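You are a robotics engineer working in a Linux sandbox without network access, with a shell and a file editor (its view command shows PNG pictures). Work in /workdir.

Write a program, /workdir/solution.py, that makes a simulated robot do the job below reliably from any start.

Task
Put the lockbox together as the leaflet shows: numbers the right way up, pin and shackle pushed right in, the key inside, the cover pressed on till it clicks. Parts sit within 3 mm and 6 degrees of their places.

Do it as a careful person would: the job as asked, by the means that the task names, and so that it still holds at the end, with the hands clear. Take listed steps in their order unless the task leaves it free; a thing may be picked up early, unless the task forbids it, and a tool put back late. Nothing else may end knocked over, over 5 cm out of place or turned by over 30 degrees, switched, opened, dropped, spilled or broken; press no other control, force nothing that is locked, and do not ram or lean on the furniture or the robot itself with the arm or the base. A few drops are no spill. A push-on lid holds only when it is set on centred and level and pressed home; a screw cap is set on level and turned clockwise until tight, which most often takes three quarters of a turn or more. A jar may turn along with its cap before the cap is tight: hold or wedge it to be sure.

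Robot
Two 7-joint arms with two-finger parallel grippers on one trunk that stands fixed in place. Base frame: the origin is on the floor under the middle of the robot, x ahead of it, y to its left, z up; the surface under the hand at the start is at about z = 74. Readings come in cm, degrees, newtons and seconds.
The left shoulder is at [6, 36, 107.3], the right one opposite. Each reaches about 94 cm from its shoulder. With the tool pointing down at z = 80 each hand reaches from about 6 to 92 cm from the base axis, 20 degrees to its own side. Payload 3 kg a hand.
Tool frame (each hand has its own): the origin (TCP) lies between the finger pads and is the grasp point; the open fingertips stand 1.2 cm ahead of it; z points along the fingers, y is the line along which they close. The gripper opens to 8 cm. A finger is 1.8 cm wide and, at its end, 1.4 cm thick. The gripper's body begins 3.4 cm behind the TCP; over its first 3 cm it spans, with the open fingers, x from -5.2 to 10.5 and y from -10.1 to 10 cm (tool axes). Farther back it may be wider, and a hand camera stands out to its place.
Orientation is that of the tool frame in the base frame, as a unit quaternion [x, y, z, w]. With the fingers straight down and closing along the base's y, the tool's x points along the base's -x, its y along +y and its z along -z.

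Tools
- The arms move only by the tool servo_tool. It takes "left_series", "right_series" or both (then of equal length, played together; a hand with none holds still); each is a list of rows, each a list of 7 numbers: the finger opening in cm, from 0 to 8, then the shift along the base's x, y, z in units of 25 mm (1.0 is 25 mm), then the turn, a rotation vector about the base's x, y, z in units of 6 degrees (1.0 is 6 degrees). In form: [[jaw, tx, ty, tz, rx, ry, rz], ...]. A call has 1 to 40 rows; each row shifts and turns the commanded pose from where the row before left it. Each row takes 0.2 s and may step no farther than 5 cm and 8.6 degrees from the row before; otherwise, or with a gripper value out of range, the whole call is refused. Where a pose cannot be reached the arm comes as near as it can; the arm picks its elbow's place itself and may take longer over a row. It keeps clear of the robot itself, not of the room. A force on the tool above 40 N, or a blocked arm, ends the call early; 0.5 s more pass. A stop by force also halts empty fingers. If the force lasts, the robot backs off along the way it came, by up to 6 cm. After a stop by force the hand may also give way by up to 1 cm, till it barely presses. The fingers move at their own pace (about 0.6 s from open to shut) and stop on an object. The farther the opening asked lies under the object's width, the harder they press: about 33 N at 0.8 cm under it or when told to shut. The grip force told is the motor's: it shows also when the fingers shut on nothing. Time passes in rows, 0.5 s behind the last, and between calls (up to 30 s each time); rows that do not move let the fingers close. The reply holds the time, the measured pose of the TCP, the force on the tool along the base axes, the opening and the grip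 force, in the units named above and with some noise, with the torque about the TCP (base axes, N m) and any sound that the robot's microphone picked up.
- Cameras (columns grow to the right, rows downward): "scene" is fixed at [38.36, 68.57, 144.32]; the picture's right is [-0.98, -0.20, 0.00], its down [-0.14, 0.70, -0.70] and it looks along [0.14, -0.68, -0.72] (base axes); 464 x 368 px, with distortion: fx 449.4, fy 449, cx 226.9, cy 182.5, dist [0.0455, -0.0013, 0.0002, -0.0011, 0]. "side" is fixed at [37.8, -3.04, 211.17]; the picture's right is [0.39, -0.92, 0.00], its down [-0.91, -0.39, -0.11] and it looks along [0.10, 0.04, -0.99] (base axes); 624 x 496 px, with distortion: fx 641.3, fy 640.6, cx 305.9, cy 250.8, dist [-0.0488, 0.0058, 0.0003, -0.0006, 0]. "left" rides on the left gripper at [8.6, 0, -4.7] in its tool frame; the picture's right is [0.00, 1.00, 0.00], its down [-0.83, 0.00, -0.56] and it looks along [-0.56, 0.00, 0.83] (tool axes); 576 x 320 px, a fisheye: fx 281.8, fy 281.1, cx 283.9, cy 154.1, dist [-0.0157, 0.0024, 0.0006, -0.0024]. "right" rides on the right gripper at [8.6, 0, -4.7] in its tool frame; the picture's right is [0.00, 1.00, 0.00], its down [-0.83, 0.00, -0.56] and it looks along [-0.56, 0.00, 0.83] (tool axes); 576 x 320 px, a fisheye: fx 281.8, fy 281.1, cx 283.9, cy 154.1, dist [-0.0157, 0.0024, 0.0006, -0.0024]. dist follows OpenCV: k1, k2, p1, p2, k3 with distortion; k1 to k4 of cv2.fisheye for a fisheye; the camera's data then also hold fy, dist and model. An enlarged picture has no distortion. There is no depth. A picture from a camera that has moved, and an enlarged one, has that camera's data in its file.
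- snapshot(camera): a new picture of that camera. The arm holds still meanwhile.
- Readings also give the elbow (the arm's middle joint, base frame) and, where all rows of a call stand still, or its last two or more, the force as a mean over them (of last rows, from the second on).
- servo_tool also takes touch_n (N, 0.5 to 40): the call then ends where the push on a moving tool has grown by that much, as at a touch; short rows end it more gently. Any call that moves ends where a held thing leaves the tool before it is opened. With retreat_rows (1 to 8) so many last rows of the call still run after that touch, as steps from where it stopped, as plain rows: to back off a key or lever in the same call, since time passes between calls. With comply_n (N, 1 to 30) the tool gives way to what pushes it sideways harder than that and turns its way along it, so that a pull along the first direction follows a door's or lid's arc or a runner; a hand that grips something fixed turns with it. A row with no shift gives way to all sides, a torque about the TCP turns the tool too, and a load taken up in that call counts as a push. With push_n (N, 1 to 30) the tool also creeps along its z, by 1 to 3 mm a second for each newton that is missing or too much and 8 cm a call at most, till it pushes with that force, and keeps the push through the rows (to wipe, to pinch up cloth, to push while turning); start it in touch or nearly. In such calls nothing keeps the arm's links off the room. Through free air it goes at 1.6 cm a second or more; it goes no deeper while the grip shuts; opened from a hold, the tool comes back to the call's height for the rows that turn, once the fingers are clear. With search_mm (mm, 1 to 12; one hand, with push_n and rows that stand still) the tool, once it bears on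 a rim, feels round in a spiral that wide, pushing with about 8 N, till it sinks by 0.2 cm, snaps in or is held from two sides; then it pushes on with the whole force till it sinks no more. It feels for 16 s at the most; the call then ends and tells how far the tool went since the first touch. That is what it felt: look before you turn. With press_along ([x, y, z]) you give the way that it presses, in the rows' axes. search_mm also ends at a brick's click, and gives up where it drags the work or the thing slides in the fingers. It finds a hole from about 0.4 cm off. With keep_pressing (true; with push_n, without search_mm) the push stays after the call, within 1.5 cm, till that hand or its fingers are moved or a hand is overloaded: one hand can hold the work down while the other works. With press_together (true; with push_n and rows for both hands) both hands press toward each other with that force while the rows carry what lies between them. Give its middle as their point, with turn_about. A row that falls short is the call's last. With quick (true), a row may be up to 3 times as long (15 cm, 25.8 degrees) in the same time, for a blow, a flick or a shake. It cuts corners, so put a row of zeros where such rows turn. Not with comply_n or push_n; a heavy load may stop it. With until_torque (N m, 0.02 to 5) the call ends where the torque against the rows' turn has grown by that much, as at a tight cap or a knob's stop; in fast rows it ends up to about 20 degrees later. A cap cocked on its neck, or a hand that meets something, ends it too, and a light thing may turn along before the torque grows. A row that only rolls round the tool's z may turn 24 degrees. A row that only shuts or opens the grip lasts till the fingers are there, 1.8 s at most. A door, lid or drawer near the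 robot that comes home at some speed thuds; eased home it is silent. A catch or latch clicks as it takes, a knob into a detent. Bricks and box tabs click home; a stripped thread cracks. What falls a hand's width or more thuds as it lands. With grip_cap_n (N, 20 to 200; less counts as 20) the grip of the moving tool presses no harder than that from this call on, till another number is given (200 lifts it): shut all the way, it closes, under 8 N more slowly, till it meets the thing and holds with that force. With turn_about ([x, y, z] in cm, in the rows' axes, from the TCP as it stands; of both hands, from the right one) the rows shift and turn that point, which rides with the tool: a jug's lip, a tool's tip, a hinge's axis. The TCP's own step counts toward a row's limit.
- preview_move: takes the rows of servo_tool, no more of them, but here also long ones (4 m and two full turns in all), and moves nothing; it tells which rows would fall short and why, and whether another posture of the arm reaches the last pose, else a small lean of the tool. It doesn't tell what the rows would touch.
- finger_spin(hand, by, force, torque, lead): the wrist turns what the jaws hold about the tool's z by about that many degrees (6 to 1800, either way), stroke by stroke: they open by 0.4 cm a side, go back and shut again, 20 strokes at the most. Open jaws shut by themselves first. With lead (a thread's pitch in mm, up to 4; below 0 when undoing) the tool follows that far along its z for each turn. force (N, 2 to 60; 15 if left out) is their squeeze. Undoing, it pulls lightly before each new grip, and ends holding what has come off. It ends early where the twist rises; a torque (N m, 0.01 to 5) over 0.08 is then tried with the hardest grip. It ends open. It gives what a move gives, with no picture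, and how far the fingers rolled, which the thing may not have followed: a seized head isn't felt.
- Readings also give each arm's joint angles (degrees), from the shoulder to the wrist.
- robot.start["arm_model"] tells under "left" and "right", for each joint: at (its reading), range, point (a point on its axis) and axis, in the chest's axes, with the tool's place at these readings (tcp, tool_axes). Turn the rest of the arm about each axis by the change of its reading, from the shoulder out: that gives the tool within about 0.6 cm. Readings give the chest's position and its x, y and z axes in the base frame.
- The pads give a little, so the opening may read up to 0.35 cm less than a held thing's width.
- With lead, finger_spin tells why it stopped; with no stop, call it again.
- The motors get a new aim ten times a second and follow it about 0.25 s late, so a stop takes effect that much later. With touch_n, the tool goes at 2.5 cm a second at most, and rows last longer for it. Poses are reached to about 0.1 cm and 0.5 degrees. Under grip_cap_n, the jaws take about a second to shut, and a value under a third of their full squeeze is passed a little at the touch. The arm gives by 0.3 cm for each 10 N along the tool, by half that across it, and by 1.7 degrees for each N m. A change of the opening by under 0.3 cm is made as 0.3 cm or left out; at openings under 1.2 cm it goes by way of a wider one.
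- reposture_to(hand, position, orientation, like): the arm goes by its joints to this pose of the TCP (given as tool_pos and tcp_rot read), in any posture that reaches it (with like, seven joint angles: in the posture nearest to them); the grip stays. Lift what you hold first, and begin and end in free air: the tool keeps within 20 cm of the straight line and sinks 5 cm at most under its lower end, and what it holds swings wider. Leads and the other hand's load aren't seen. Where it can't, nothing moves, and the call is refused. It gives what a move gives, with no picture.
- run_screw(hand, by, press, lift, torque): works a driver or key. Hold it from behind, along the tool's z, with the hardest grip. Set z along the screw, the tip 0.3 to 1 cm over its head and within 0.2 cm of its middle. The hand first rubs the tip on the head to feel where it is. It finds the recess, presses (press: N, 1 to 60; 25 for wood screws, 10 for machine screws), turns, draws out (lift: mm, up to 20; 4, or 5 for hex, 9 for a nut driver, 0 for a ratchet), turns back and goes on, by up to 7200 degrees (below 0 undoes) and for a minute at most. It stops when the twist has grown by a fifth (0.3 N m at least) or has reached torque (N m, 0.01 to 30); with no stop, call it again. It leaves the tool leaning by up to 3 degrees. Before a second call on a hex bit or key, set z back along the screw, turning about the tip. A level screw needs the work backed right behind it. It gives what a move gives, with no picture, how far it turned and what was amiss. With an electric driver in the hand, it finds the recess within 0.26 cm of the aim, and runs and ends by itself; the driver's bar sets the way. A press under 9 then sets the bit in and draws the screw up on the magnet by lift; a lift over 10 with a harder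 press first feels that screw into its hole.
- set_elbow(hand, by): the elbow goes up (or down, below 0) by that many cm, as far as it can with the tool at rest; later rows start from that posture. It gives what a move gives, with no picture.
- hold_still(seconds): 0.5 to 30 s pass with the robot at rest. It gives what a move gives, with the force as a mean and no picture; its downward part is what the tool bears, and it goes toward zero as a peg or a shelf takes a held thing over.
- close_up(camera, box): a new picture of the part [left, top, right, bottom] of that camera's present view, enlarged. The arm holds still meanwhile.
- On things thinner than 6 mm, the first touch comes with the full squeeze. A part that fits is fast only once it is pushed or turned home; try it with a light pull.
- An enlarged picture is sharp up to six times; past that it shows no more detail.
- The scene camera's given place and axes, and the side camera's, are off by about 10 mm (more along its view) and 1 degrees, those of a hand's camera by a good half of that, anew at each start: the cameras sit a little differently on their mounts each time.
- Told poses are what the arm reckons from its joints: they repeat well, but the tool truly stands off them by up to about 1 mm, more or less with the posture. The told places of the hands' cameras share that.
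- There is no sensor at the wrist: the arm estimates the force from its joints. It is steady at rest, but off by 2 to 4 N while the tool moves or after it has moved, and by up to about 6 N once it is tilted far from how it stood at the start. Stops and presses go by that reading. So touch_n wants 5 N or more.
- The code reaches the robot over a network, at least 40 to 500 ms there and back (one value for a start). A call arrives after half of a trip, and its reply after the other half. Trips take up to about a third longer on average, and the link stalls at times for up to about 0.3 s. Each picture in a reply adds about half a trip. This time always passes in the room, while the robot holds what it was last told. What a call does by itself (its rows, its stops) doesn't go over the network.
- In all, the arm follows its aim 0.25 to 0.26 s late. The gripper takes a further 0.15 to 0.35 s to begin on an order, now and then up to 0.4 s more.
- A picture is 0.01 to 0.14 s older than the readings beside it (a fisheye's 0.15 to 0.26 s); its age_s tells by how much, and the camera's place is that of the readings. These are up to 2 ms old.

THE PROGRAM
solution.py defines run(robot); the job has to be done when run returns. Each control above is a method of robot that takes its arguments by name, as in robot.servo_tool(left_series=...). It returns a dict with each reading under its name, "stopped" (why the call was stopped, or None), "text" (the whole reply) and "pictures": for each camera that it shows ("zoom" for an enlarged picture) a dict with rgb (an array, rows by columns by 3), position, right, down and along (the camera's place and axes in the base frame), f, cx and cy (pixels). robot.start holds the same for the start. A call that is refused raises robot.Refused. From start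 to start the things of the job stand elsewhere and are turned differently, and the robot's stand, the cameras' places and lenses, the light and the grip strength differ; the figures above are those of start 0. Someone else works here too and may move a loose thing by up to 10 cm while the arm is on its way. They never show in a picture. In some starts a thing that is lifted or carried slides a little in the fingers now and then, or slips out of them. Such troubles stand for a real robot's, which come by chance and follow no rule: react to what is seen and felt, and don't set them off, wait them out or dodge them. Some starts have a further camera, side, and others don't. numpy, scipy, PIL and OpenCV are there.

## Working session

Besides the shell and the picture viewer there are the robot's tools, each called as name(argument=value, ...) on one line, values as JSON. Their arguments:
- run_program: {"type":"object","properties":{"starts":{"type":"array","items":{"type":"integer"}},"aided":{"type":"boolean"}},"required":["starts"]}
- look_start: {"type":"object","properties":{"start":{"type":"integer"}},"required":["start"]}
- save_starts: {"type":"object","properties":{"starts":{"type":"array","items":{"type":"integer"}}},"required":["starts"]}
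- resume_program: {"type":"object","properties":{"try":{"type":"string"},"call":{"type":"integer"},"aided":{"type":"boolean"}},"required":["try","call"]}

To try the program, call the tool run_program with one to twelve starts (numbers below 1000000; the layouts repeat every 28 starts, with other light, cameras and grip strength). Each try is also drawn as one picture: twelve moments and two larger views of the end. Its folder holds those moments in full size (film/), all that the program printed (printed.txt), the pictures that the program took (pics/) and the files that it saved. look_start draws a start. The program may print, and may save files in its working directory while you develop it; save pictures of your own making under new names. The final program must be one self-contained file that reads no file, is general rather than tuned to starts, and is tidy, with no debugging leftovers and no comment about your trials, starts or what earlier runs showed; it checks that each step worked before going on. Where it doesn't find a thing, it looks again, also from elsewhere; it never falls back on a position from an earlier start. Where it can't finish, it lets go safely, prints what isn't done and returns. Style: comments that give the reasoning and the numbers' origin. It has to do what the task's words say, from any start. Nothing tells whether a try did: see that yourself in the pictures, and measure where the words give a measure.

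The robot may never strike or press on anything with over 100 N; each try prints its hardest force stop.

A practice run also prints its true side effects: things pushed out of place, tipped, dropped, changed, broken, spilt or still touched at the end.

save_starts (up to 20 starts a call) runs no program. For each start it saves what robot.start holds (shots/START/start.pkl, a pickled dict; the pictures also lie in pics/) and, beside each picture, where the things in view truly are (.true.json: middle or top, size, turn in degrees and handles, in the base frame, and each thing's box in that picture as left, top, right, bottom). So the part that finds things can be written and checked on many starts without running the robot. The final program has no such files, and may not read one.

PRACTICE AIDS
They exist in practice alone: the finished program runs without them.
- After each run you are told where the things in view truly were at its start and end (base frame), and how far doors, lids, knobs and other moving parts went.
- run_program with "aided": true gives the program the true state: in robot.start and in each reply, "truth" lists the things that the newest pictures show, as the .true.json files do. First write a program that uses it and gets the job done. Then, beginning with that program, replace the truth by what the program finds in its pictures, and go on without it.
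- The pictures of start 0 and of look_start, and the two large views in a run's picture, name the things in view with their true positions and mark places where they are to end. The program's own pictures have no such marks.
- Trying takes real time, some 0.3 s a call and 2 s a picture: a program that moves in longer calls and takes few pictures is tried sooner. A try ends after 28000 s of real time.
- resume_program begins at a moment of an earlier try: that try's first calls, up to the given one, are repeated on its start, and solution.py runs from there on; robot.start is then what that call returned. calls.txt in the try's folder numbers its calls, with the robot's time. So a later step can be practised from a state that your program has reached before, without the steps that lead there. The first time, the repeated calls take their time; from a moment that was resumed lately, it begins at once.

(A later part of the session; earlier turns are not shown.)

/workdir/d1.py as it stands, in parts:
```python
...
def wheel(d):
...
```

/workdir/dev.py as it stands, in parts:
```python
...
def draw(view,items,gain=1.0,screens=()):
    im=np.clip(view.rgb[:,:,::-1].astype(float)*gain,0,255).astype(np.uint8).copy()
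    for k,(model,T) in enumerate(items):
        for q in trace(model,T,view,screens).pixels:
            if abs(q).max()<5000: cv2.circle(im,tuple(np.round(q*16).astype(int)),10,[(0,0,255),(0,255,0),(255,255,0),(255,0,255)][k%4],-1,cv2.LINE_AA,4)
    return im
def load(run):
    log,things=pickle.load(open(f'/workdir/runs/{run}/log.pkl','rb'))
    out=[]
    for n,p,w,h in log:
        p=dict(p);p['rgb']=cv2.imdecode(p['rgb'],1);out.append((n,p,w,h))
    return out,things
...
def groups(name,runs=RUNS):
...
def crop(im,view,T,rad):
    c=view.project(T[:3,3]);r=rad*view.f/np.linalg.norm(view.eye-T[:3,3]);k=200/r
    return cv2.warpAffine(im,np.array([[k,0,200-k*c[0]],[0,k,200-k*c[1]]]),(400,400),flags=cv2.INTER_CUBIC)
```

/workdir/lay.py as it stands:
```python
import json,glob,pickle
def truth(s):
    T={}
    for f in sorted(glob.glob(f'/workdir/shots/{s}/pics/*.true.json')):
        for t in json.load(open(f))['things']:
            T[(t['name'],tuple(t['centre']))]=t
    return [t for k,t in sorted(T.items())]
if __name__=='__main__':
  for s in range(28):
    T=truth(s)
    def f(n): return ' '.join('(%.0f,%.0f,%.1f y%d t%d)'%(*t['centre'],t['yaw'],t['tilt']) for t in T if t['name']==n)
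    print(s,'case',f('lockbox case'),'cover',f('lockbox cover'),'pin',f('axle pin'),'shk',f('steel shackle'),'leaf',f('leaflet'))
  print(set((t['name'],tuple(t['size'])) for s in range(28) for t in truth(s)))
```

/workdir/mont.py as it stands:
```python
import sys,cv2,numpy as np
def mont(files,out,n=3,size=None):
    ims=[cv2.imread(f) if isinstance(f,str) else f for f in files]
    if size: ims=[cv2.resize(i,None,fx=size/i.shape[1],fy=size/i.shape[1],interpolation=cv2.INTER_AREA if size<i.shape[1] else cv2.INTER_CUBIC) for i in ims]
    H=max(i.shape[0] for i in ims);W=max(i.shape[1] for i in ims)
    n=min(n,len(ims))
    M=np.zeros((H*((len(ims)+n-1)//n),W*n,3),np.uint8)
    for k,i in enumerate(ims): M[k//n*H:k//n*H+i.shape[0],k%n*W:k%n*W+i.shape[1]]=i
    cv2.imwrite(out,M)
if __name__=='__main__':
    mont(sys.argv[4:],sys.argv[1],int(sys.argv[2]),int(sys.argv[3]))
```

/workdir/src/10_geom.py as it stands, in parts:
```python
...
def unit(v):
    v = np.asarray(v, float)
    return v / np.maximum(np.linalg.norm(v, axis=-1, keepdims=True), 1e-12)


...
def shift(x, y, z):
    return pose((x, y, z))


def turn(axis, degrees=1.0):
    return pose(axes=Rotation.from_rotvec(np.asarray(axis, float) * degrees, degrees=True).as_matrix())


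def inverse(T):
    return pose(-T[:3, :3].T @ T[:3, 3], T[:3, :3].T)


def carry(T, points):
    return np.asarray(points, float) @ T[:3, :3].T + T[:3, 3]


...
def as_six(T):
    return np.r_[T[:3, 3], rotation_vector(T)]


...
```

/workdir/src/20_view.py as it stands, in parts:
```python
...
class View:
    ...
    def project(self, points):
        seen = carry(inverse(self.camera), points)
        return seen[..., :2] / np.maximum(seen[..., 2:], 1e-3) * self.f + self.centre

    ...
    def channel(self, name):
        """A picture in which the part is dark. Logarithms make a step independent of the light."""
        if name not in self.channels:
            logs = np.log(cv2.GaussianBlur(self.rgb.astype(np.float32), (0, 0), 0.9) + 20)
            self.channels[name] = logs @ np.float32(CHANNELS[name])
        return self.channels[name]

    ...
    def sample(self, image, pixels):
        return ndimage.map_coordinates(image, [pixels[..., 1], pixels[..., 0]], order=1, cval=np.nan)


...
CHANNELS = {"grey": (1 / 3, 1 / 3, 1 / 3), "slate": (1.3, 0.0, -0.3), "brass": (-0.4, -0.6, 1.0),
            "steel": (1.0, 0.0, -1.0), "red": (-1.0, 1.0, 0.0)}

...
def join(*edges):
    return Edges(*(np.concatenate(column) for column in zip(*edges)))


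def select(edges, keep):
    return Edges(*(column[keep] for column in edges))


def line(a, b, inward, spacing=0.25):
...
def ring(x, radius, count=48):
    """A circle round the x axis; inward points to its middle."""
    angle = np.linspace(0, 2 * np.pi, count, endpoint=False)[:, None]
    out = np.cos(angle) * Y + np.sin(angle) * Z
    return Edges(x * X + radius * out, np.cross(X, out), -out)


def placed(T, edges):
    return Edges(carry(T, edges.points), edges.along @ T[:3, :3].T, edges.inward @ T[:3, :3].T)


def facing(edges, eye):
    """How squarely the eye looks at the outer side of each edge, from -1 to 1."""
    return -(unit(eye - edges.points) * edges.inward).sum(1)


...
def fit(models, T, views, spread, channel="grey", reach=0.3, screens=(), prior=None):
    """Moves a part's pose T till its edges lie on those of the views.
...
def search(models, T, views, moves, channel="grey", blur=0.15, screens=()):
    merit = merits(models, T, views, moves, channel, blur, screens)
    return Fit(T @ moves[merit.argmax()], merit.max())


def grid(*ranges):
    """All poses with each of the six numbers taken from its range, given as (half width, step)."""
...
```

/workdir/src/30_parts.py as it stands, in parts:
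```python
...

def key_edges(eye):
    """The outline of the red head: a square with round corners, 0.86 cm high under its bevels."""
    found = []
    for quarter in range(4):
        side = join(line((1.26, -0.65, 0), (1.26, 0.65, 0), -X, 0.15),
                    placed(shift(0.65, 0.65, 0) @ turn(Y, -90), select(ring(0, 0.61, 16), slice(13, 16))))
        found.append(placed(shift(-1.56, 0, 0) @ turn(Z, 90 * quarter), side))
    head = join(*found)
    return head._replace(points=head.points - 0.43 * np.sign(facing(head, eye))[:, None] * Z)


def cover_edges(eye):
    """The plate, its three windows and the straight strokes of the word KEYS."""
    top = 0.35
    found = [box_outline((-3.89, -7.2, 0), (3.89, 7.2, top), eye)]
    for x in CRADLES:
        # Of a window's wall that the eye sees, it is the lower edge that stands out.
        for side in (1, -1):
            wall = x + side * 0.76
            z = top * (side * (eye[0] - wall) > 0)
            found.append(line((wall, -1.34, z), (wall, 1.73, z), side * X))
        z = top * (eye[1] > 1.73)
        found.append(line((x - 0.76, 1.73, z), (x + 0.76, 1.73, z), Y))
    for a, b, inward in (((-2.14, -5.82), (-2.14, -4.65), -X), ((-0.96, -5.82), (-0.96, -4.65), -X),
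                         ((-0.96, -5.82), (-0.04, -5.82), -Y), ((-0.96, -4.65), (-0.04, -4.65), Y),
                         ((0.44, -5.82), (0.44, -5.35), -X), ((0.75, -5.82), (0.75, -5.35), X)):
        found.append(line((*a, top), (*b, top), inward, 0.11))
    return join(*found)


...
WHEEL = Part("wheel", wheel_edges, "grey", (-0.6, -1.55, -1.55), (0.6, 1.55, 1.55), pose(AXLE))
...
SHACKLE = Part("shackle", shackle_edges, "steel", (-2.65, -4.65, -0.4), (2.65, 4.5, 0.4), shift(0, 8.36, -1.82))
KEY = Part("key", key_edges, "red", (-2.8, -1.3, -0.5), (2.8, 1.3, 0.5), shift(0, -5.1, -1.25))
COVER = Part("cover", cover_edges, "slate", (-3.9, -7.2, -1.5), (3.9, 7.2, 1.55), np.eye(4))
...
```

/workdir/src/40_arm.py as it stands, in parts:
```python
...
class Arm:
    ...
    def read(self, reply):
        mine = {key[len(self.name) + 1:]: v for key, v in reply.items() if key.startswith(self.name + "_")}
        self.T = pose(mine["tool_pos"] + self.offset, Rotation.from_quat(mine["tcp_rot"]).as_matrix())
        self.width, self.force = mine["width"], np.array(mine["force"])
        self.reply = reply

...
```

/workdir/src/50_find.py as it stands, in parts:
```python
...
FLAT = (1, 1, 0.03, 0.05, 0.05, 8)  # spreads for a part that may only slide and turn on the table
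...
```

View /workdir/v/m.png

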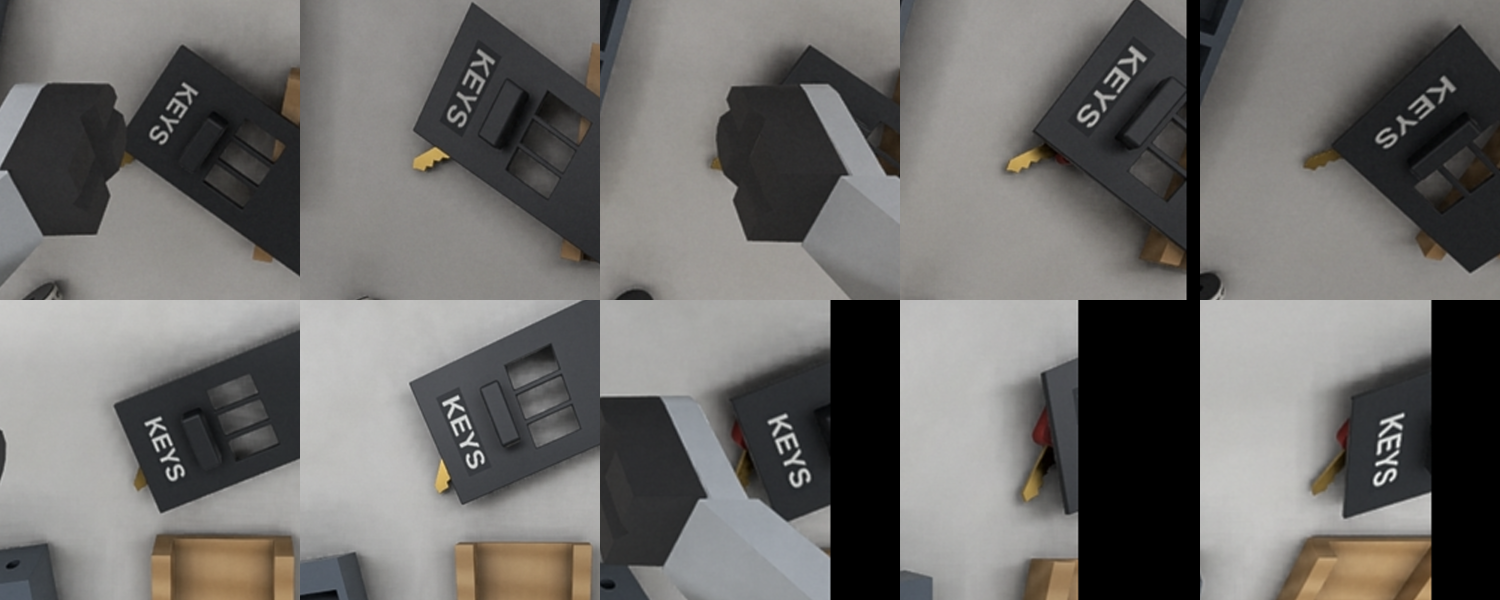

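```bash
cd /workdir; python3 - <<'E'
s=open('src/30_parts.py').read()
a=s.index('def key_edges');b=s.index('def cover_edges')
s=s[:a]+'''def key_edges(eye):
    """The red head, a square with round corners and 0.86 cm high under its bevels, and the blade."""
    found = []
    for quarter in range(4):
        side = join(line((1.26, -0.65, 0), (1.26, 0.65, 0), -X, 0.15),
                    placed(shift(0.65, 0.65, 0) @ turn(Y, -90), select(ring(0, 0.61, 16), slice(13, 16))))
        found.append(placed(shift(-1.56, 0, 0) @ turn(Z, 90 * quarter), side))
    head = join(*found)
    head = select(head, (head.points[:, 0] < -0.4) | (abs(head.points[:, 1]) > 0.5))
    head = head._replace(points=head.points - 0.43 * np.sign(facing(head, eye))[:, None] * Z)
    return join(head, line((0.3, -0.42, 0), (2.3, -0.42, 0), Y, 0.12), line((0.3, 0.35, 0), (2.3, 0.35, 0), -Y))


'''+s[b:]
s=s.replace('key_edges, "red"','key_edges, "warm"')
open('src/30_parts.py','w').write(s)
s=open('src/20_view.py').read()
s=s.replace('"red": (-1.0, 1.0, 0.0)}','"warm": (-1.0, 0.0, 1.0), "red": (-1.0, 1.0, 0.0)}')
open('src/20_view.py','w').write(s)
E
cat >> src/50_find.py <<'E'


def digit_strip():
    """The ink on a wheel's band, a row for every 2 degrees: 0 to 9 downward, 0.67 by 0.38 cm each."""
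    cells = []
    for digit in "0123456789":
        canvas = cv2.putText(np.zeros((160, 160), np.uint8), digit, (30, 130), cv2.FONT_HERSHEY_SIMPLEX, 4, 255, 16)
        x, y, width, height = cv2.boundingRect(canvas)
        glyph = cv2.resize(canvas[y:y + height, x:x + width], (7, 12), interpolation=cv2.INTER_AREA)
        cells.append(np.pad(glyph, ((3, 3), (2, 2))))
    return cv2.GaussianBlur(np.float32(np.concatenate(cells)), (0, 0), 0.7)


def digits_upright(view, W):
    """Above 0 if the digits of the wheel at W stand upright toward its y; the size tells how clearly."""
    eye = carry(inverse(W), view.eye)
    angle = math.atan2(-eye[1], eye[2]) + np.radians(np.arange(-60, 61, 2))[:, None]
    x = np.arange(-7, 8) * math.radians(2) * 1.595
    band = np.stack(np.broadcast_arrays(x, -1.595 * np.sin(angle), 1.595 * np.cos(angle)), -1)
    grey = np.nan_to_num(view.sample(view.channel("grey"), view.project(carry(W, band))))
    # Each row is compared with its own white, as the band darkens round the wheel.
    ink = np.float32(1 - np.exp(grey - grey.max(1, keepdims=True)))
    strip = np.tile(digit_strip(), (2, 1))
    upright, inverted = (max(cv2.matchTemplate(strip, np.ascontiguousarray(seen[:, k:k + 11]), cv2.TM_CCOEFF_NORMED).max()
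                             for k in (1, 2, 3)) for seen in (ink, ink[::-1, ::-1]))
    return upright - inverted
E
cat > s2.py <<'E'
from dev import *
out=[]
for T,vs,t,r in groups('number wheel'):
    T[2,3]=75.55;row=[]
    for v in vs:
        s=search(WHEEL.edges,T,[v],grid((.6,.15),(.6,.15),0,0,0,(6,3)),blur=.12);f=fit(WHEEL.edges,s.T,[v],FLAT,reach=.2)
        e=unit(carry(inverse(f.T),v.eye));row.append('%.2f/%.2f(%.1f)'%(f.score,digits_upright(v,f.T),e[0]));out.append((f.score,digits_upright(v,f.T),abs(e[0])))
    if min(o[1] for o in out[-len(vs):])<.1: print(r,t['yaw'],*row)
out=np.array(out);print(len(out),np.percentile(out,[0,5,25,50,100],axis=0))
ims=[]
for T,vs,t,r in groups('door key'):
    row=[]
    for v in vs:
        ss=[search(KEY.edges,T@shift(-1.56,0,0)@turn(Z,y)@shift(1.56,0,0),[v],grid((.6,.15),(.6,.15),0,0,0,(6,3)),'warm',blur=.12) for y in(0,90,180,270)]
        f=fit(KEY.edges,ss[0].T,[v],FLAT,'warm',reach=.2);row.append('%.2f %.2f %.2f'%(f.score,ss[0].score,max(s.score for s in ss[1:]))+str(as_six(inverse(T)@f.T)[[0,1,5]].round(1)))
        ims.append(cv2.resize(crop(draw(v,[(KEY.edges,f.T)]),v,f.T,3.5),(300,300)))
    print(r[4:],*row)
mont(ims[6:11],'v/m.png',5)
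E
python3 s2.py
```

```text
009_start0 -166.0 0.96/-0.01(0.6) 1.00/0.02(0.3) 0.98/0.02(0.4)
009_start0 -142.0 0.97/0.02(0.6) 1.00/0.01(0.3) 1.00/0.01(0.3)
009_start0 -71.0 1.00/0.02(-0.4) 1.00/0.02(0.1) 0.97/0.03(-0.6)
009_start1 -168.0 1.00/0.03(0.4) 0.96/-0.00(0.6) 1.00/0.04(-0.1)
009_start1 -151.0 1.00/0.04(0.3) 0.96/0.02(0.6) 0.91/0.02(-0.2)
009_start1 58.0 0.99/0.03(-0.4) 0.96/0.02(-0.5) 1.00/0.05(0.1)
010_start2 -150.0 0.96/0.03(0.1) 0.96/0.01(0.5) 0.99/0.03(-0.4)
010_start2 -157.0 1.00/0.03(0.3) 0.97/0.01(0.6) 0.90/0.02(-0.2)
010_start2 178.0 0.98/-0.02(0.5) 1.00/0.04(0.0) 0.98/0.00(0.5)
010_start3 87.0 1.00/0.04(0.1) 0.99/0.01(-0.4) 0.95/0.01(0.5)
010_start3 99.0 1.00/0.04(-0.0) 0.98/0.01(-0.5) 0.98/-0.02(0.5)
010_start3 -175.0 0.96/-0.00(0.5) 1.00/0.04(0.1) 0.94/-0.00(0.5)
010_start4 -132.0 0.89/0.03(0.2) 0.96/0.02(0.5) 0.99/0.03(-0.4)
010_start4 -7.0 0.97/0.03(-0.5) 1.00/0.04(-0.1) 0.94/0.03(-0.5)
010_start4 116.0 0.98/0.04(0.2) 0.99/0.02(-0.4) 0.95/0.01(0.5)
010_start5 -144.0 0.96/-0.00(0.5) 0.95/0.00(0.5) 1.00/0.04(0.1)
010_start5 82.0 1.00/0.03(-0.3) 0.95/0.02(-0.6) 1.00/0.03(0.3)
010_start5 179.0 0.97/0.01(0.5) 0.94/0.00(0.5) 1.00/0.03(0.0)
010_start6 0.0 0.96/0.02(-0.5) 1.00/0.03(-0.1) 0.97/0.03(-0.5)
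010_start6 -146.0 0.99/0.03(0.4) 0.95/-0.02(0.6) 0.87/0.04(-0.1)
010_start6 -80.0 1.00/0.03(-0.0) 0.99/0.02(0.5) 0.98/-0.00(-0.5)
010_start7 43.0 0.97/0.03(-0.6) 1.00/0.05(-0.4) 1.00/0.02(-0.2)
010_start7 101.0 1.00/0.02(0.3) 1.00/0.04(-0.2) 0.94/-0.01(0.6)
010_start7 86.0 1.00/0.04(0.2) 1.00/0.02(-0.3) 0.85/0.02(0.5)
010_start8 150.0 0.96/-0.00(0.6) 1.00/0.02(0.3) 0.99/0.02(0.4)
010_start8 -41.0 1.00/0.04(-0.4) 1.00/0.03(0.1) 0.96/0.03(-0.6)
010_start8 -122.0 0.99/0.01(0.5) 0.97/0.02(0.5) 1.00/0.04(0.0)
010_start9 -151.0 1.00/0.02(0.3) 0.96/0.01(0.5) 0.89/0.04(-0.2)
010_start9 138.0 0.98/0.01(0.5) 1.00/0.03(0.2) 0.98/0.01(0.4)
010_start9 130.0 1.00/0.04(0.1) 0.99/0.03(-0.4) 0.98/0.03(0.5)
010_start10 -169.0 0.97/0.02(0.5) 1.00/0.04(0.1) 0.95/0.01(0.5)
010_start10 -13.0 0.99/0.03(-0.4) 0.86/0.03(0.1) 0.94/0.03(-0.6)
010_start10 -133.0 0.95/0.03(0.6) 0.98/0.00(0.4) 0.90/0.02(0.2)
010_start11 136.0 0.96/0.02(0.5) 1.00/0.03(0.2) 0.98/0.03(0.4)
010_start11 117.0 0.99/-0.02(0.4) 1.00/0.04(-0.0) 0.96/0.02(0.6)
010_start11 48.0 0.99/0.03(-0.5) 0.97/0.02(-0.6) 1.00/0.05(0.0)
010_start12 152.0 0.88/-0.02(0.5) 0.99/0.04(0.2) 0.99/0.01(0.5)
010_start12 180.0 0.98/0.03(0.5) 1.00/-0.01(0.4) 1.00/0.02(0.2)
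010_start12 -4.0 0.98/0.06(-0.5) 0.97/0.02(-0.5) 1.00/0.05(-0.1)
010_start13 133.0 0.96/0.02(0.2) 0.99/0.02(-0.3) 0.88/-0.01(0.5)
010_start13 152.0 1.00/0.02(0.3) 0.93/0.03(-0.2) 0.85/0.00(0.5)
010_start13 60.0 0.92/0.01(-0.4) 0.97/0.03(-0.5) 1.00/0.04(-0.0)
126 [[ 0.851 -0.022  0.   ]
 [ 0.89  -0.012  0.035]
 [ 0.958  0.011  0.188]
 [ 0.979  0.024  0.424]
 [ 1.     0.055  0.584]]
start0 0.90 0.95 0.55[ 0.1 -0.1 -0.8] 0.79 0.96 0.56[-0.  -0.1 -0.4] 0.72 0.92 0.58[ 0.1 -0.1 -1.1]
start1 0.20 0.19 0.04[ 0.6 -0.1  1.9] 0.36 0.39 0.06[ 0.1 -0.1 -0.3] 0.10 0.08 0.03[ 0.7 -0.1 -2.5]
start2 0.89 0.96 0.59[ 0.  -0.1 -1.1] 0.90 0.94 0.59[-0.1 -0.1 -0.7] 0.80 0.95 0.55[ 0.  -0.1 -0.5]
start3 0.87 0.97 0.54[ 0.1 -0.  -0.1] 0.74 0.74 0.59[ 0.2 -0.1 -2.3] 0.85 0.95 0.55[ 0.1 -0.1 -0.7]
start4 0.85 0.94 0.55[-0.   0.1 -1. ] 0.85 0.97 0.54[-0.   0.1  0.1] 0.62 0.95 0.58[-0.  0. -1.]
start5 0.75 0.96 0.59[-0.1  0.  -2.1] 0.89 0.95 0.59[-0.1  0.1 -1. ] 0.87 0.94 0.56[-0.1  0.  -1.6]
start6 0.70 0.96 0.60[-0.1  0.1  0.6] 0.89 0.96 0.59[-0.1 -0.1 -1.3] 0.87 0.96 0.57[-0.   0.  -0.2]
start7 0.84 0.97 0.60[ 0.   0.  -1.5] 0.84 0.95 0.55[ 0.1 -0.  -1.4] 0.84 0.95 0.58[0.  0.1 0.4]
start8 0.75 0.98 0.59[-0.   0.1  0.3] 0.89 0.96 0.59[-0.   0.  -1.3] 0.75 0.96 0.58[-0.1  0.1 -0.4]
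start9 0.21 0.25 0.04[ 0.8 -0.1 -0.3] 0.25 0.33 0.03[ 0.4 -0.1 -0.5] 0.23 0.27 0.02[ 0.6 -0.1  1.7]
start10 0.77 0.98 0.60[ 0.1 -0.1 -0.4] 0.79 0.96 0.60[ 0.1 -0.1 -1.2] 0.77 0.95 0.57[ 0.1 -0.1 -0.5]
start11 0.77 0.98 0.55[-0.1  0.  -0.2] 0.87 0.96 0.56[-0.1 -0.  -1.5] 0.74 0.95 0.56[-0.1 -0.  -1.3]
start12 0.77 0.97 0.55[ 0.1 -0.  -0.6] 0.72 0.94 0.56[ 0.1 -0.1 -1.1] 0.84 0.94 0.56[ 0.1 -0.1 -1.4]
start13 0.82 0.94 0.58[ 0.2 -0.3 -1.7] 0.85 0.95 0.53[ 0.2 -0.1 -0.6] 0.85 0.96 0.59[ 0.  -0.2 -1. ]
```

View /workdir/v/m.png

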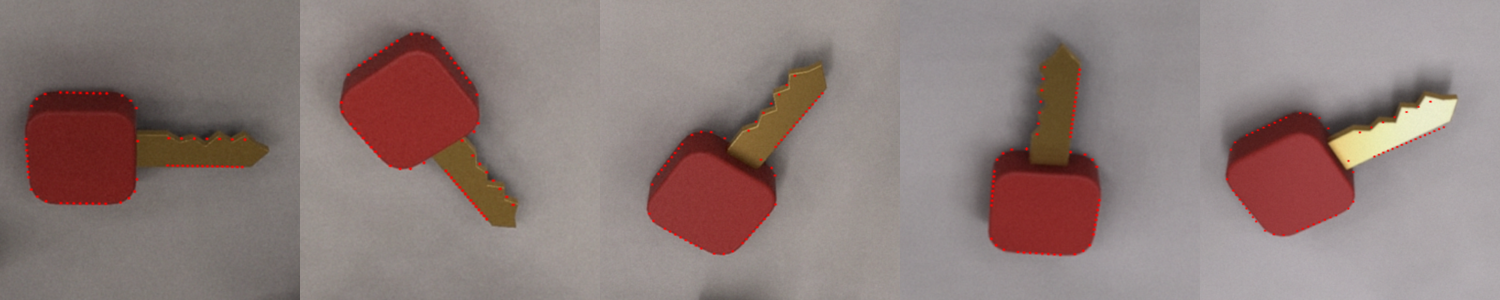

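```bash
cd /workdir; sed -i 's/line((0.3, -0.42, 0), (2.3, -0.42, 0), Y, 0.12), line((0.3, 0.35, 0), (2.3, 0.35, 0), -Y)/line((0.3, -0.45, 0), (2.3, -0.45, 0), Y, 0.12), line((0.3, 0.35, 0), (2.3, 0.35, 0), -Y)/' src/30_parts.py; cat > s2.py <<'E'
from dev import *
D=[];ims=[]
for T,vs,t,r in groups('number wheel'):
    T[2,3]=75.55
    for v in vs:
        s=search(WHEEL.edges,T,[v],grid((.6,.15),(.6,.15),0,0,0,(6,3)),blur=.12);f=fit(WHEEL.edges,s.T,[v],FLAT,reach=.2);D.append((v,f.T));v.channels={}
pickle.dump(D,open('v/wheels.pkl','wb'))
for v,W in D[::7]:
    angle=np.radians(np.arange(-120,120,.7))[:,None];x=np.arange(-25,26)*math.radians(.7)*1.595
    band=np.stack(np.broadcast_arrays(x,-1.595*np.sin(angle),1.595*np.cos(angle)),-1);px=v.project(carry(W,band)).astype(np.float32)
    ims.append(cv2.remap(v.rgb,px[...,0],px[...,1],1)[:,:,::-1])
s=np.roll(digit_strip(),51,0)[:120];s=cv2.resize(255-s,(31,343));ims.append(np.repeat(np.pad(s,((0,0),(10,10)),constant_values=255).astype(np.uint8)[...,None],3,2))
cv2.imwrite('v/m.png',np.concatenate(ims,1))
E
python3 s2.py
```

```text
(no output)
```

View /workdir/v/m.png

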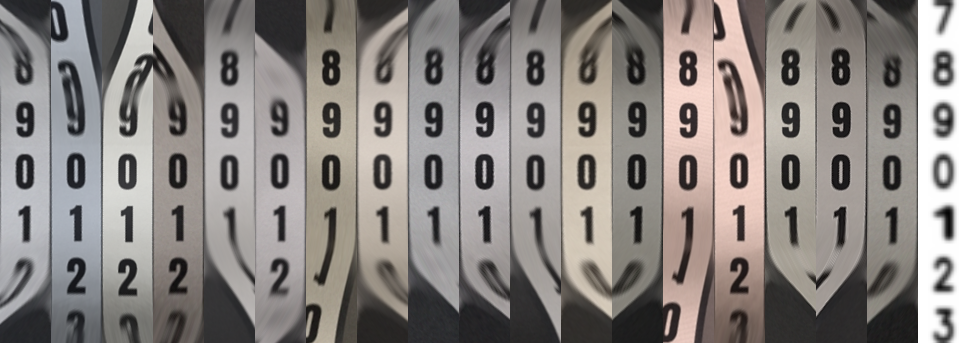

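```bash
cd /workdir; python3 - <<'E'
s=open('src/50_find.py').read()
a=s.index('def digit_strip')
s=s[:a]+'''# The digits 0 to 9 as one stroke each, in hundredths of a cm to the right and down from their middles.
DIGITS = (((-14, -28), (14, -28), (14, 28), (-14, 28), (-14, -28)),
          ((-9, -20), (4, -27), (4, 29)),
          ((-14, -16), (-14, -28), (14, -28), (14, -10), (-14, 17), (-14, 28), (14, 28)),
          ((-14, -16), (-14, -28), (14, -28), (14, -2), (0, -2), (14, -2), (14, 28), (-14, 28), (-14, 15)),
          ((8, 28), (8, -28), (-16, 13), (16, 13)),
          ((14, -28), (-12, -28), (-14, -4), (14, -7), (14, 28), (-14, 28), (-14, 16)),
          ((-14, -5), (14, -5), (14, 28), (-14, 28), (-14, -28), (14, -28), (14, -19)),
          ((-14, -28), (14, -28), (-5, 28)),
          ((14, -2), (14, -28), (-14, -28), (-14, -2), (14, -2), (14, 28), (-14, 28), (-14, -2)),
          ((14, 5), (-14, 5), (-14, -28), (14, -28), (14, 28), (-14, 28), (-14, 19)))


def digit_strip():
    """The ink on a wheel's band (10 cm round), with a row for each degree."""
    canvas = np.zeros((1000, 58), np.uint8)
    cv2.polylines(canvas, [np.int32(stroke) + (29, 50 + 100 * k) for k, stroke in enumerate(DIGITS)], False, 255, 9)
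    return cv2.GaussianBlur(cv2.resize(np.float32(canvas), (21, 360), interpolation=cv2.INTER_AREA), (0, 0), 0.8)


def digits_upright(view, W):
    """Above 0 if the digits of the wheel at W stand upright toward its y; the size tells how clearly."""
    eye = carry(inverse(W), view.eye)
    angle = math.atan2(-eye[1], eye[2]) + np.radians(np.arange(-56, 57))[:, None]
    x = np.radians(np.arange(-13, 14)) * 1.595
    band = np.stack(np.broadcast_arrays(x, -1.595 * np.sin(angle), 1.595 * np.cos(angle)), -1)
    grey = np.nan_to_num(view.sample(view.channel("grey"), view.project(carry(W, band))))
    # Each row is compared with its own white, as the band darkens round the wheel.
    ink = np.float32(1 - np.exp(grey - grey.max(1, keepdims=True)))
    strip = np.tile(digit_strip(), (2, 1))
    misfits = [1 - max(cv2.matchTemplate(strip, seen[:, k:k + 21].copy(), cv2.TM_CCOEFF_NORMED).max()
                       for k in range(7)) for seen in (ink, ink[::-1, ::-1])]
    return math.log(misfits[1] / misfits[0])
'''
open('src/50_find.py','w').write(s)
E
cat > s2.py <<'E'
from dev import *
D=pickle.load(open('v/wheels.pkl','rb'))
o=np.array([(digits_upright(v,W),digits_upright(v,W@turn(Z,180)),abs(unit(carry(inverse(W),v.eye))[0])) for v,W in D])
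print(np.percentile(o,[0,5,25,50,100],axis=0));print(o[o[:,0].argsort()[:6]])
E
python3 s2.py
```

```text
[[ 0.053 -0.695  0.   ]
 [ 0.087 -0.659  0.035]
 [ 0.148 -0.486  0.188]
 [ 0.367 -0.367  0.424]
 [ 0.695 -0.053  0.584]]
[[ 0.053 -0.053  0.295]
 [ 0.054 -0.054  0.343]
 [ 0.06  -0.06   0.178]
 [ 0.069 -0.069  0.184]
 [ 0.081 -0.081  0.194]
 [ 0.083 -0.083  0.252]]
```

```bash
cd /workdir; cat > s2.py <<'E'
from dev import *
D=pickle.load(open('v/wheels.pkl','rb'))
def inkof(view,W,half):
    eye=carry(inverse(W),view.eye);angle=math.atan2(-eye[1],eye[2])+np.radians(np.arange(-half,half+1))[:,None];x=np.radians(np.arange(-13,14))*1.595
    band=np.stack(np.broadcast_arrays(x,-1.595*np.sin(angle),1.595*np.cos(angle)),-1)
    g=np.nan_to_num(view.sample(view.channel('grey'),view.project(carry(W,band))));return np.float32(1-np.exp(g-g.max(1,keepdims=True)))
def strip(sx,sy,th,rnd,bl):
    c=np.zeros((2000,116),np.uint8)
    cv2.polylines(c,[np.int32(np.rint(np.array(s)*(2*sx,2*sy)))+(58,100+200*k) for k,s in enumerate(DIGITS)],False,255,th)
    if rnd: c=(cv2.GaussianBlur(c,(0,0),rnd)>127)*255
    return np.tile(cv2.GaussianBlur(cv2.resize(np.float32(c),(21,360),interpolation=cv2.INTER_AREA),(0,0),bl),(2,1))
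for half in(56,66):
  I=[inkof(v,W,half) for v,W in D]
  for p in[(1,1,18,0,.8),(.9,1,18,0,.8),(.9,1,22,0,.8),(.9,1,24,0,.8),(.85,1,24,0,.8),(.9,.96,24,0,.8),(.9,.96,24,7,.8),(.9,1,24,7,.8),(.9,1,24,7,.4),(.9,1,26,8,.8),(.9,1.03,24,7,.8)]:
    s=strip(*p);m=np.array([[1-max(cv2.matchTemplate(s,q[:,k:k+21].copy(),cv2.TM_CCOEFF_NORMED).max() for k in range(7)) for q in(i,i[::-1,::-1])] for i in I])
    print(half,p,np.median(m[:,0]).round(3),np.percentile(np.log(m[:,1]/m[:,0]),[0,5,25,50]))
E
python3 s2.py
```

```text
56 (1, 1, 18, 0, 0.8) 0.216 [0.072 0.102 0.156 0.353]
56 (0.9, 1, 18, 0, 0.8) 0.129 [0.128 0.183 0.276 0.501]
56 (0.9, 1, 22, 0, 0.8) 0.12 [0.129 0.182 0.272 0.541]
56 (0.9, 1, 24, 0, 0.8) 0.117 [0.123 0.176 0.259 0.558]
56 (0.85, 1, 24, 0, 0.8) 0.096 [0.15  0.214 0.316 0.623]
56 (0.9, 0.96, 24, 0, 0.8) 0.106 [0.121 0.178 0.262 0.599]
56 (0.9, 0.96, 24, 7, 0.8) 0.091 [0.126 0.192 0.281 0.581]
56 (0.9, 1, 24, 7, 0.8) 0.097 [0.131 0.193 0.289 0.553]
56 (0.9, 1, 24, 7, 0.4) 0.123 [0.108 0.16  0.242 0.48 ]
56 (0.9, 1, 26, 8, 0.8) 0.097 [0.12  0.175 0.259 0.533]
56 (0.9, 1.03, 24, 7, 0.8) 0.113 [0.122 0.179 0.254 0.505]
66 (1, 1, 18, 0, 0.8) 0.22 [0.12  0.144 0.248 0.335]
66 (0.9, 1, 18, 0, 0.8) 0.144 [0.196 0.238 0.35  0.446]
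66 (0.9, 1, 22, 0, 0.8) 0.132 [0.199 0.239 0.38  0.48 ]
66 (0.9, 1, 24, 0, 0.8) 0.128 [0.193 0.231 0.386 0.499]
66 (0.85, 1, 24, 0, 0.8) 0.109 [0.226 0.273 0.435 0.545]
66 (0.9, 0.96, 24, 0, 0.8) 0.115 [0.204 0.239 0.406 0.517]
66 (0.9, 0.96, 24, 7, 0.8) 0.103 [0.226 0.263 0.395 0.516]
66 (0.9, 1, 24, 7, 0.8) 0.111 [0.219 0.265 0.378 0.508]
66 (0.9, 1, 24, 7, 0.4) 0.137 [0.182 0.225 0.33  0.447]
66 (0.9, 1, 26, 8, 0.8) 0.11 [0.202 0.24  0.366 0.493]
66 (0.9, 1.03, 24, 7, 0.8) 0.125 [0.196 0.239 0.358 0.469]
```

```bash
cd /workdir; python3 - <<'E'
s=open('s2.py').read()
s=s[:s.index('for half in')]+'''
for half in(66,):
  I=[inkof(v,W,half) for v,W in D]
  for p in[(.8,.98,22,0,.8),(.75,.98,22,0,.8),(.8,.98,24,0,.8),(.8,.98,20,0,.8),(.8,.98,22,7,.8),(.8,.98,22,0,1.1),(.8,.98,22,0,1.4)]:
    s=strip(*p);m=np.array([[1-max(cv2.matchTemplate(s,q[:,k:k+21].copy(),cv2.TM_CCOEFF_NORMED).max() for k in range(7)) for q in(i,i[::-1,::-1])] for i in I])
    m2=np.array([[1-max(cv2.matchTemplate(s,cv2.GaussianBlur(q,(0,0),.8)[:,k:k+21].copy(),cv2.TM_CCOEFF_NORMED).max() for k in range(7)) for q in(i,i[::-1,::-1])] for i in I])
    print(half,p,np.median(m[:,0]).round(3),np.percentile(np.log(m[:,1]/m[:,0]),[0,5,25,50]),np.percentile(np.log(m2[:,1]/m2[:,0]),[0,5,25,50]))
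'''
open('s2.py','w').write(s)
E
python3 s2.py
```

```text
66 (0.8, 0.98, 22, 0, 0.8) 0.081 [0.327 0.394 0.519 0.623] [0.312 0.379 0.492 0.599]
66 (0.75, 0.98, 22, 0, 0.8) 0.076 [0.354 0.426 0.54  0.651] [0.335 0.404 0.518 0.614]
66 (0.8, 0.98, 24, 0, 0.8) 0.079 [0.318 0.376 0.536 0.65 ] [0.311 0.379 0.522 0.63 ]
66 (0.8, 0.98, 20, 0, 0.8) 0.088 [0.316 0.384 0.486 0.588] [0.294 0.356 0.466 0.558]
66 (0.8, 0.98, 22, 7, 0.8) 0.076 [0.366 0.44  0.53  0.628] [0.374 0.428 0.524 0.609]
66 (0.8, 0.98, 22, 0, 1.1) 0.073 [0.332 0.395 0.545 0.649] [0.355 0.428 0.547 0.658]
66 (0.8, 0.98, 22, 0, 1.4) 0.072 [0.302 0.359 0.513 0.632] [0.367 0.436 0.566 0.682]
```

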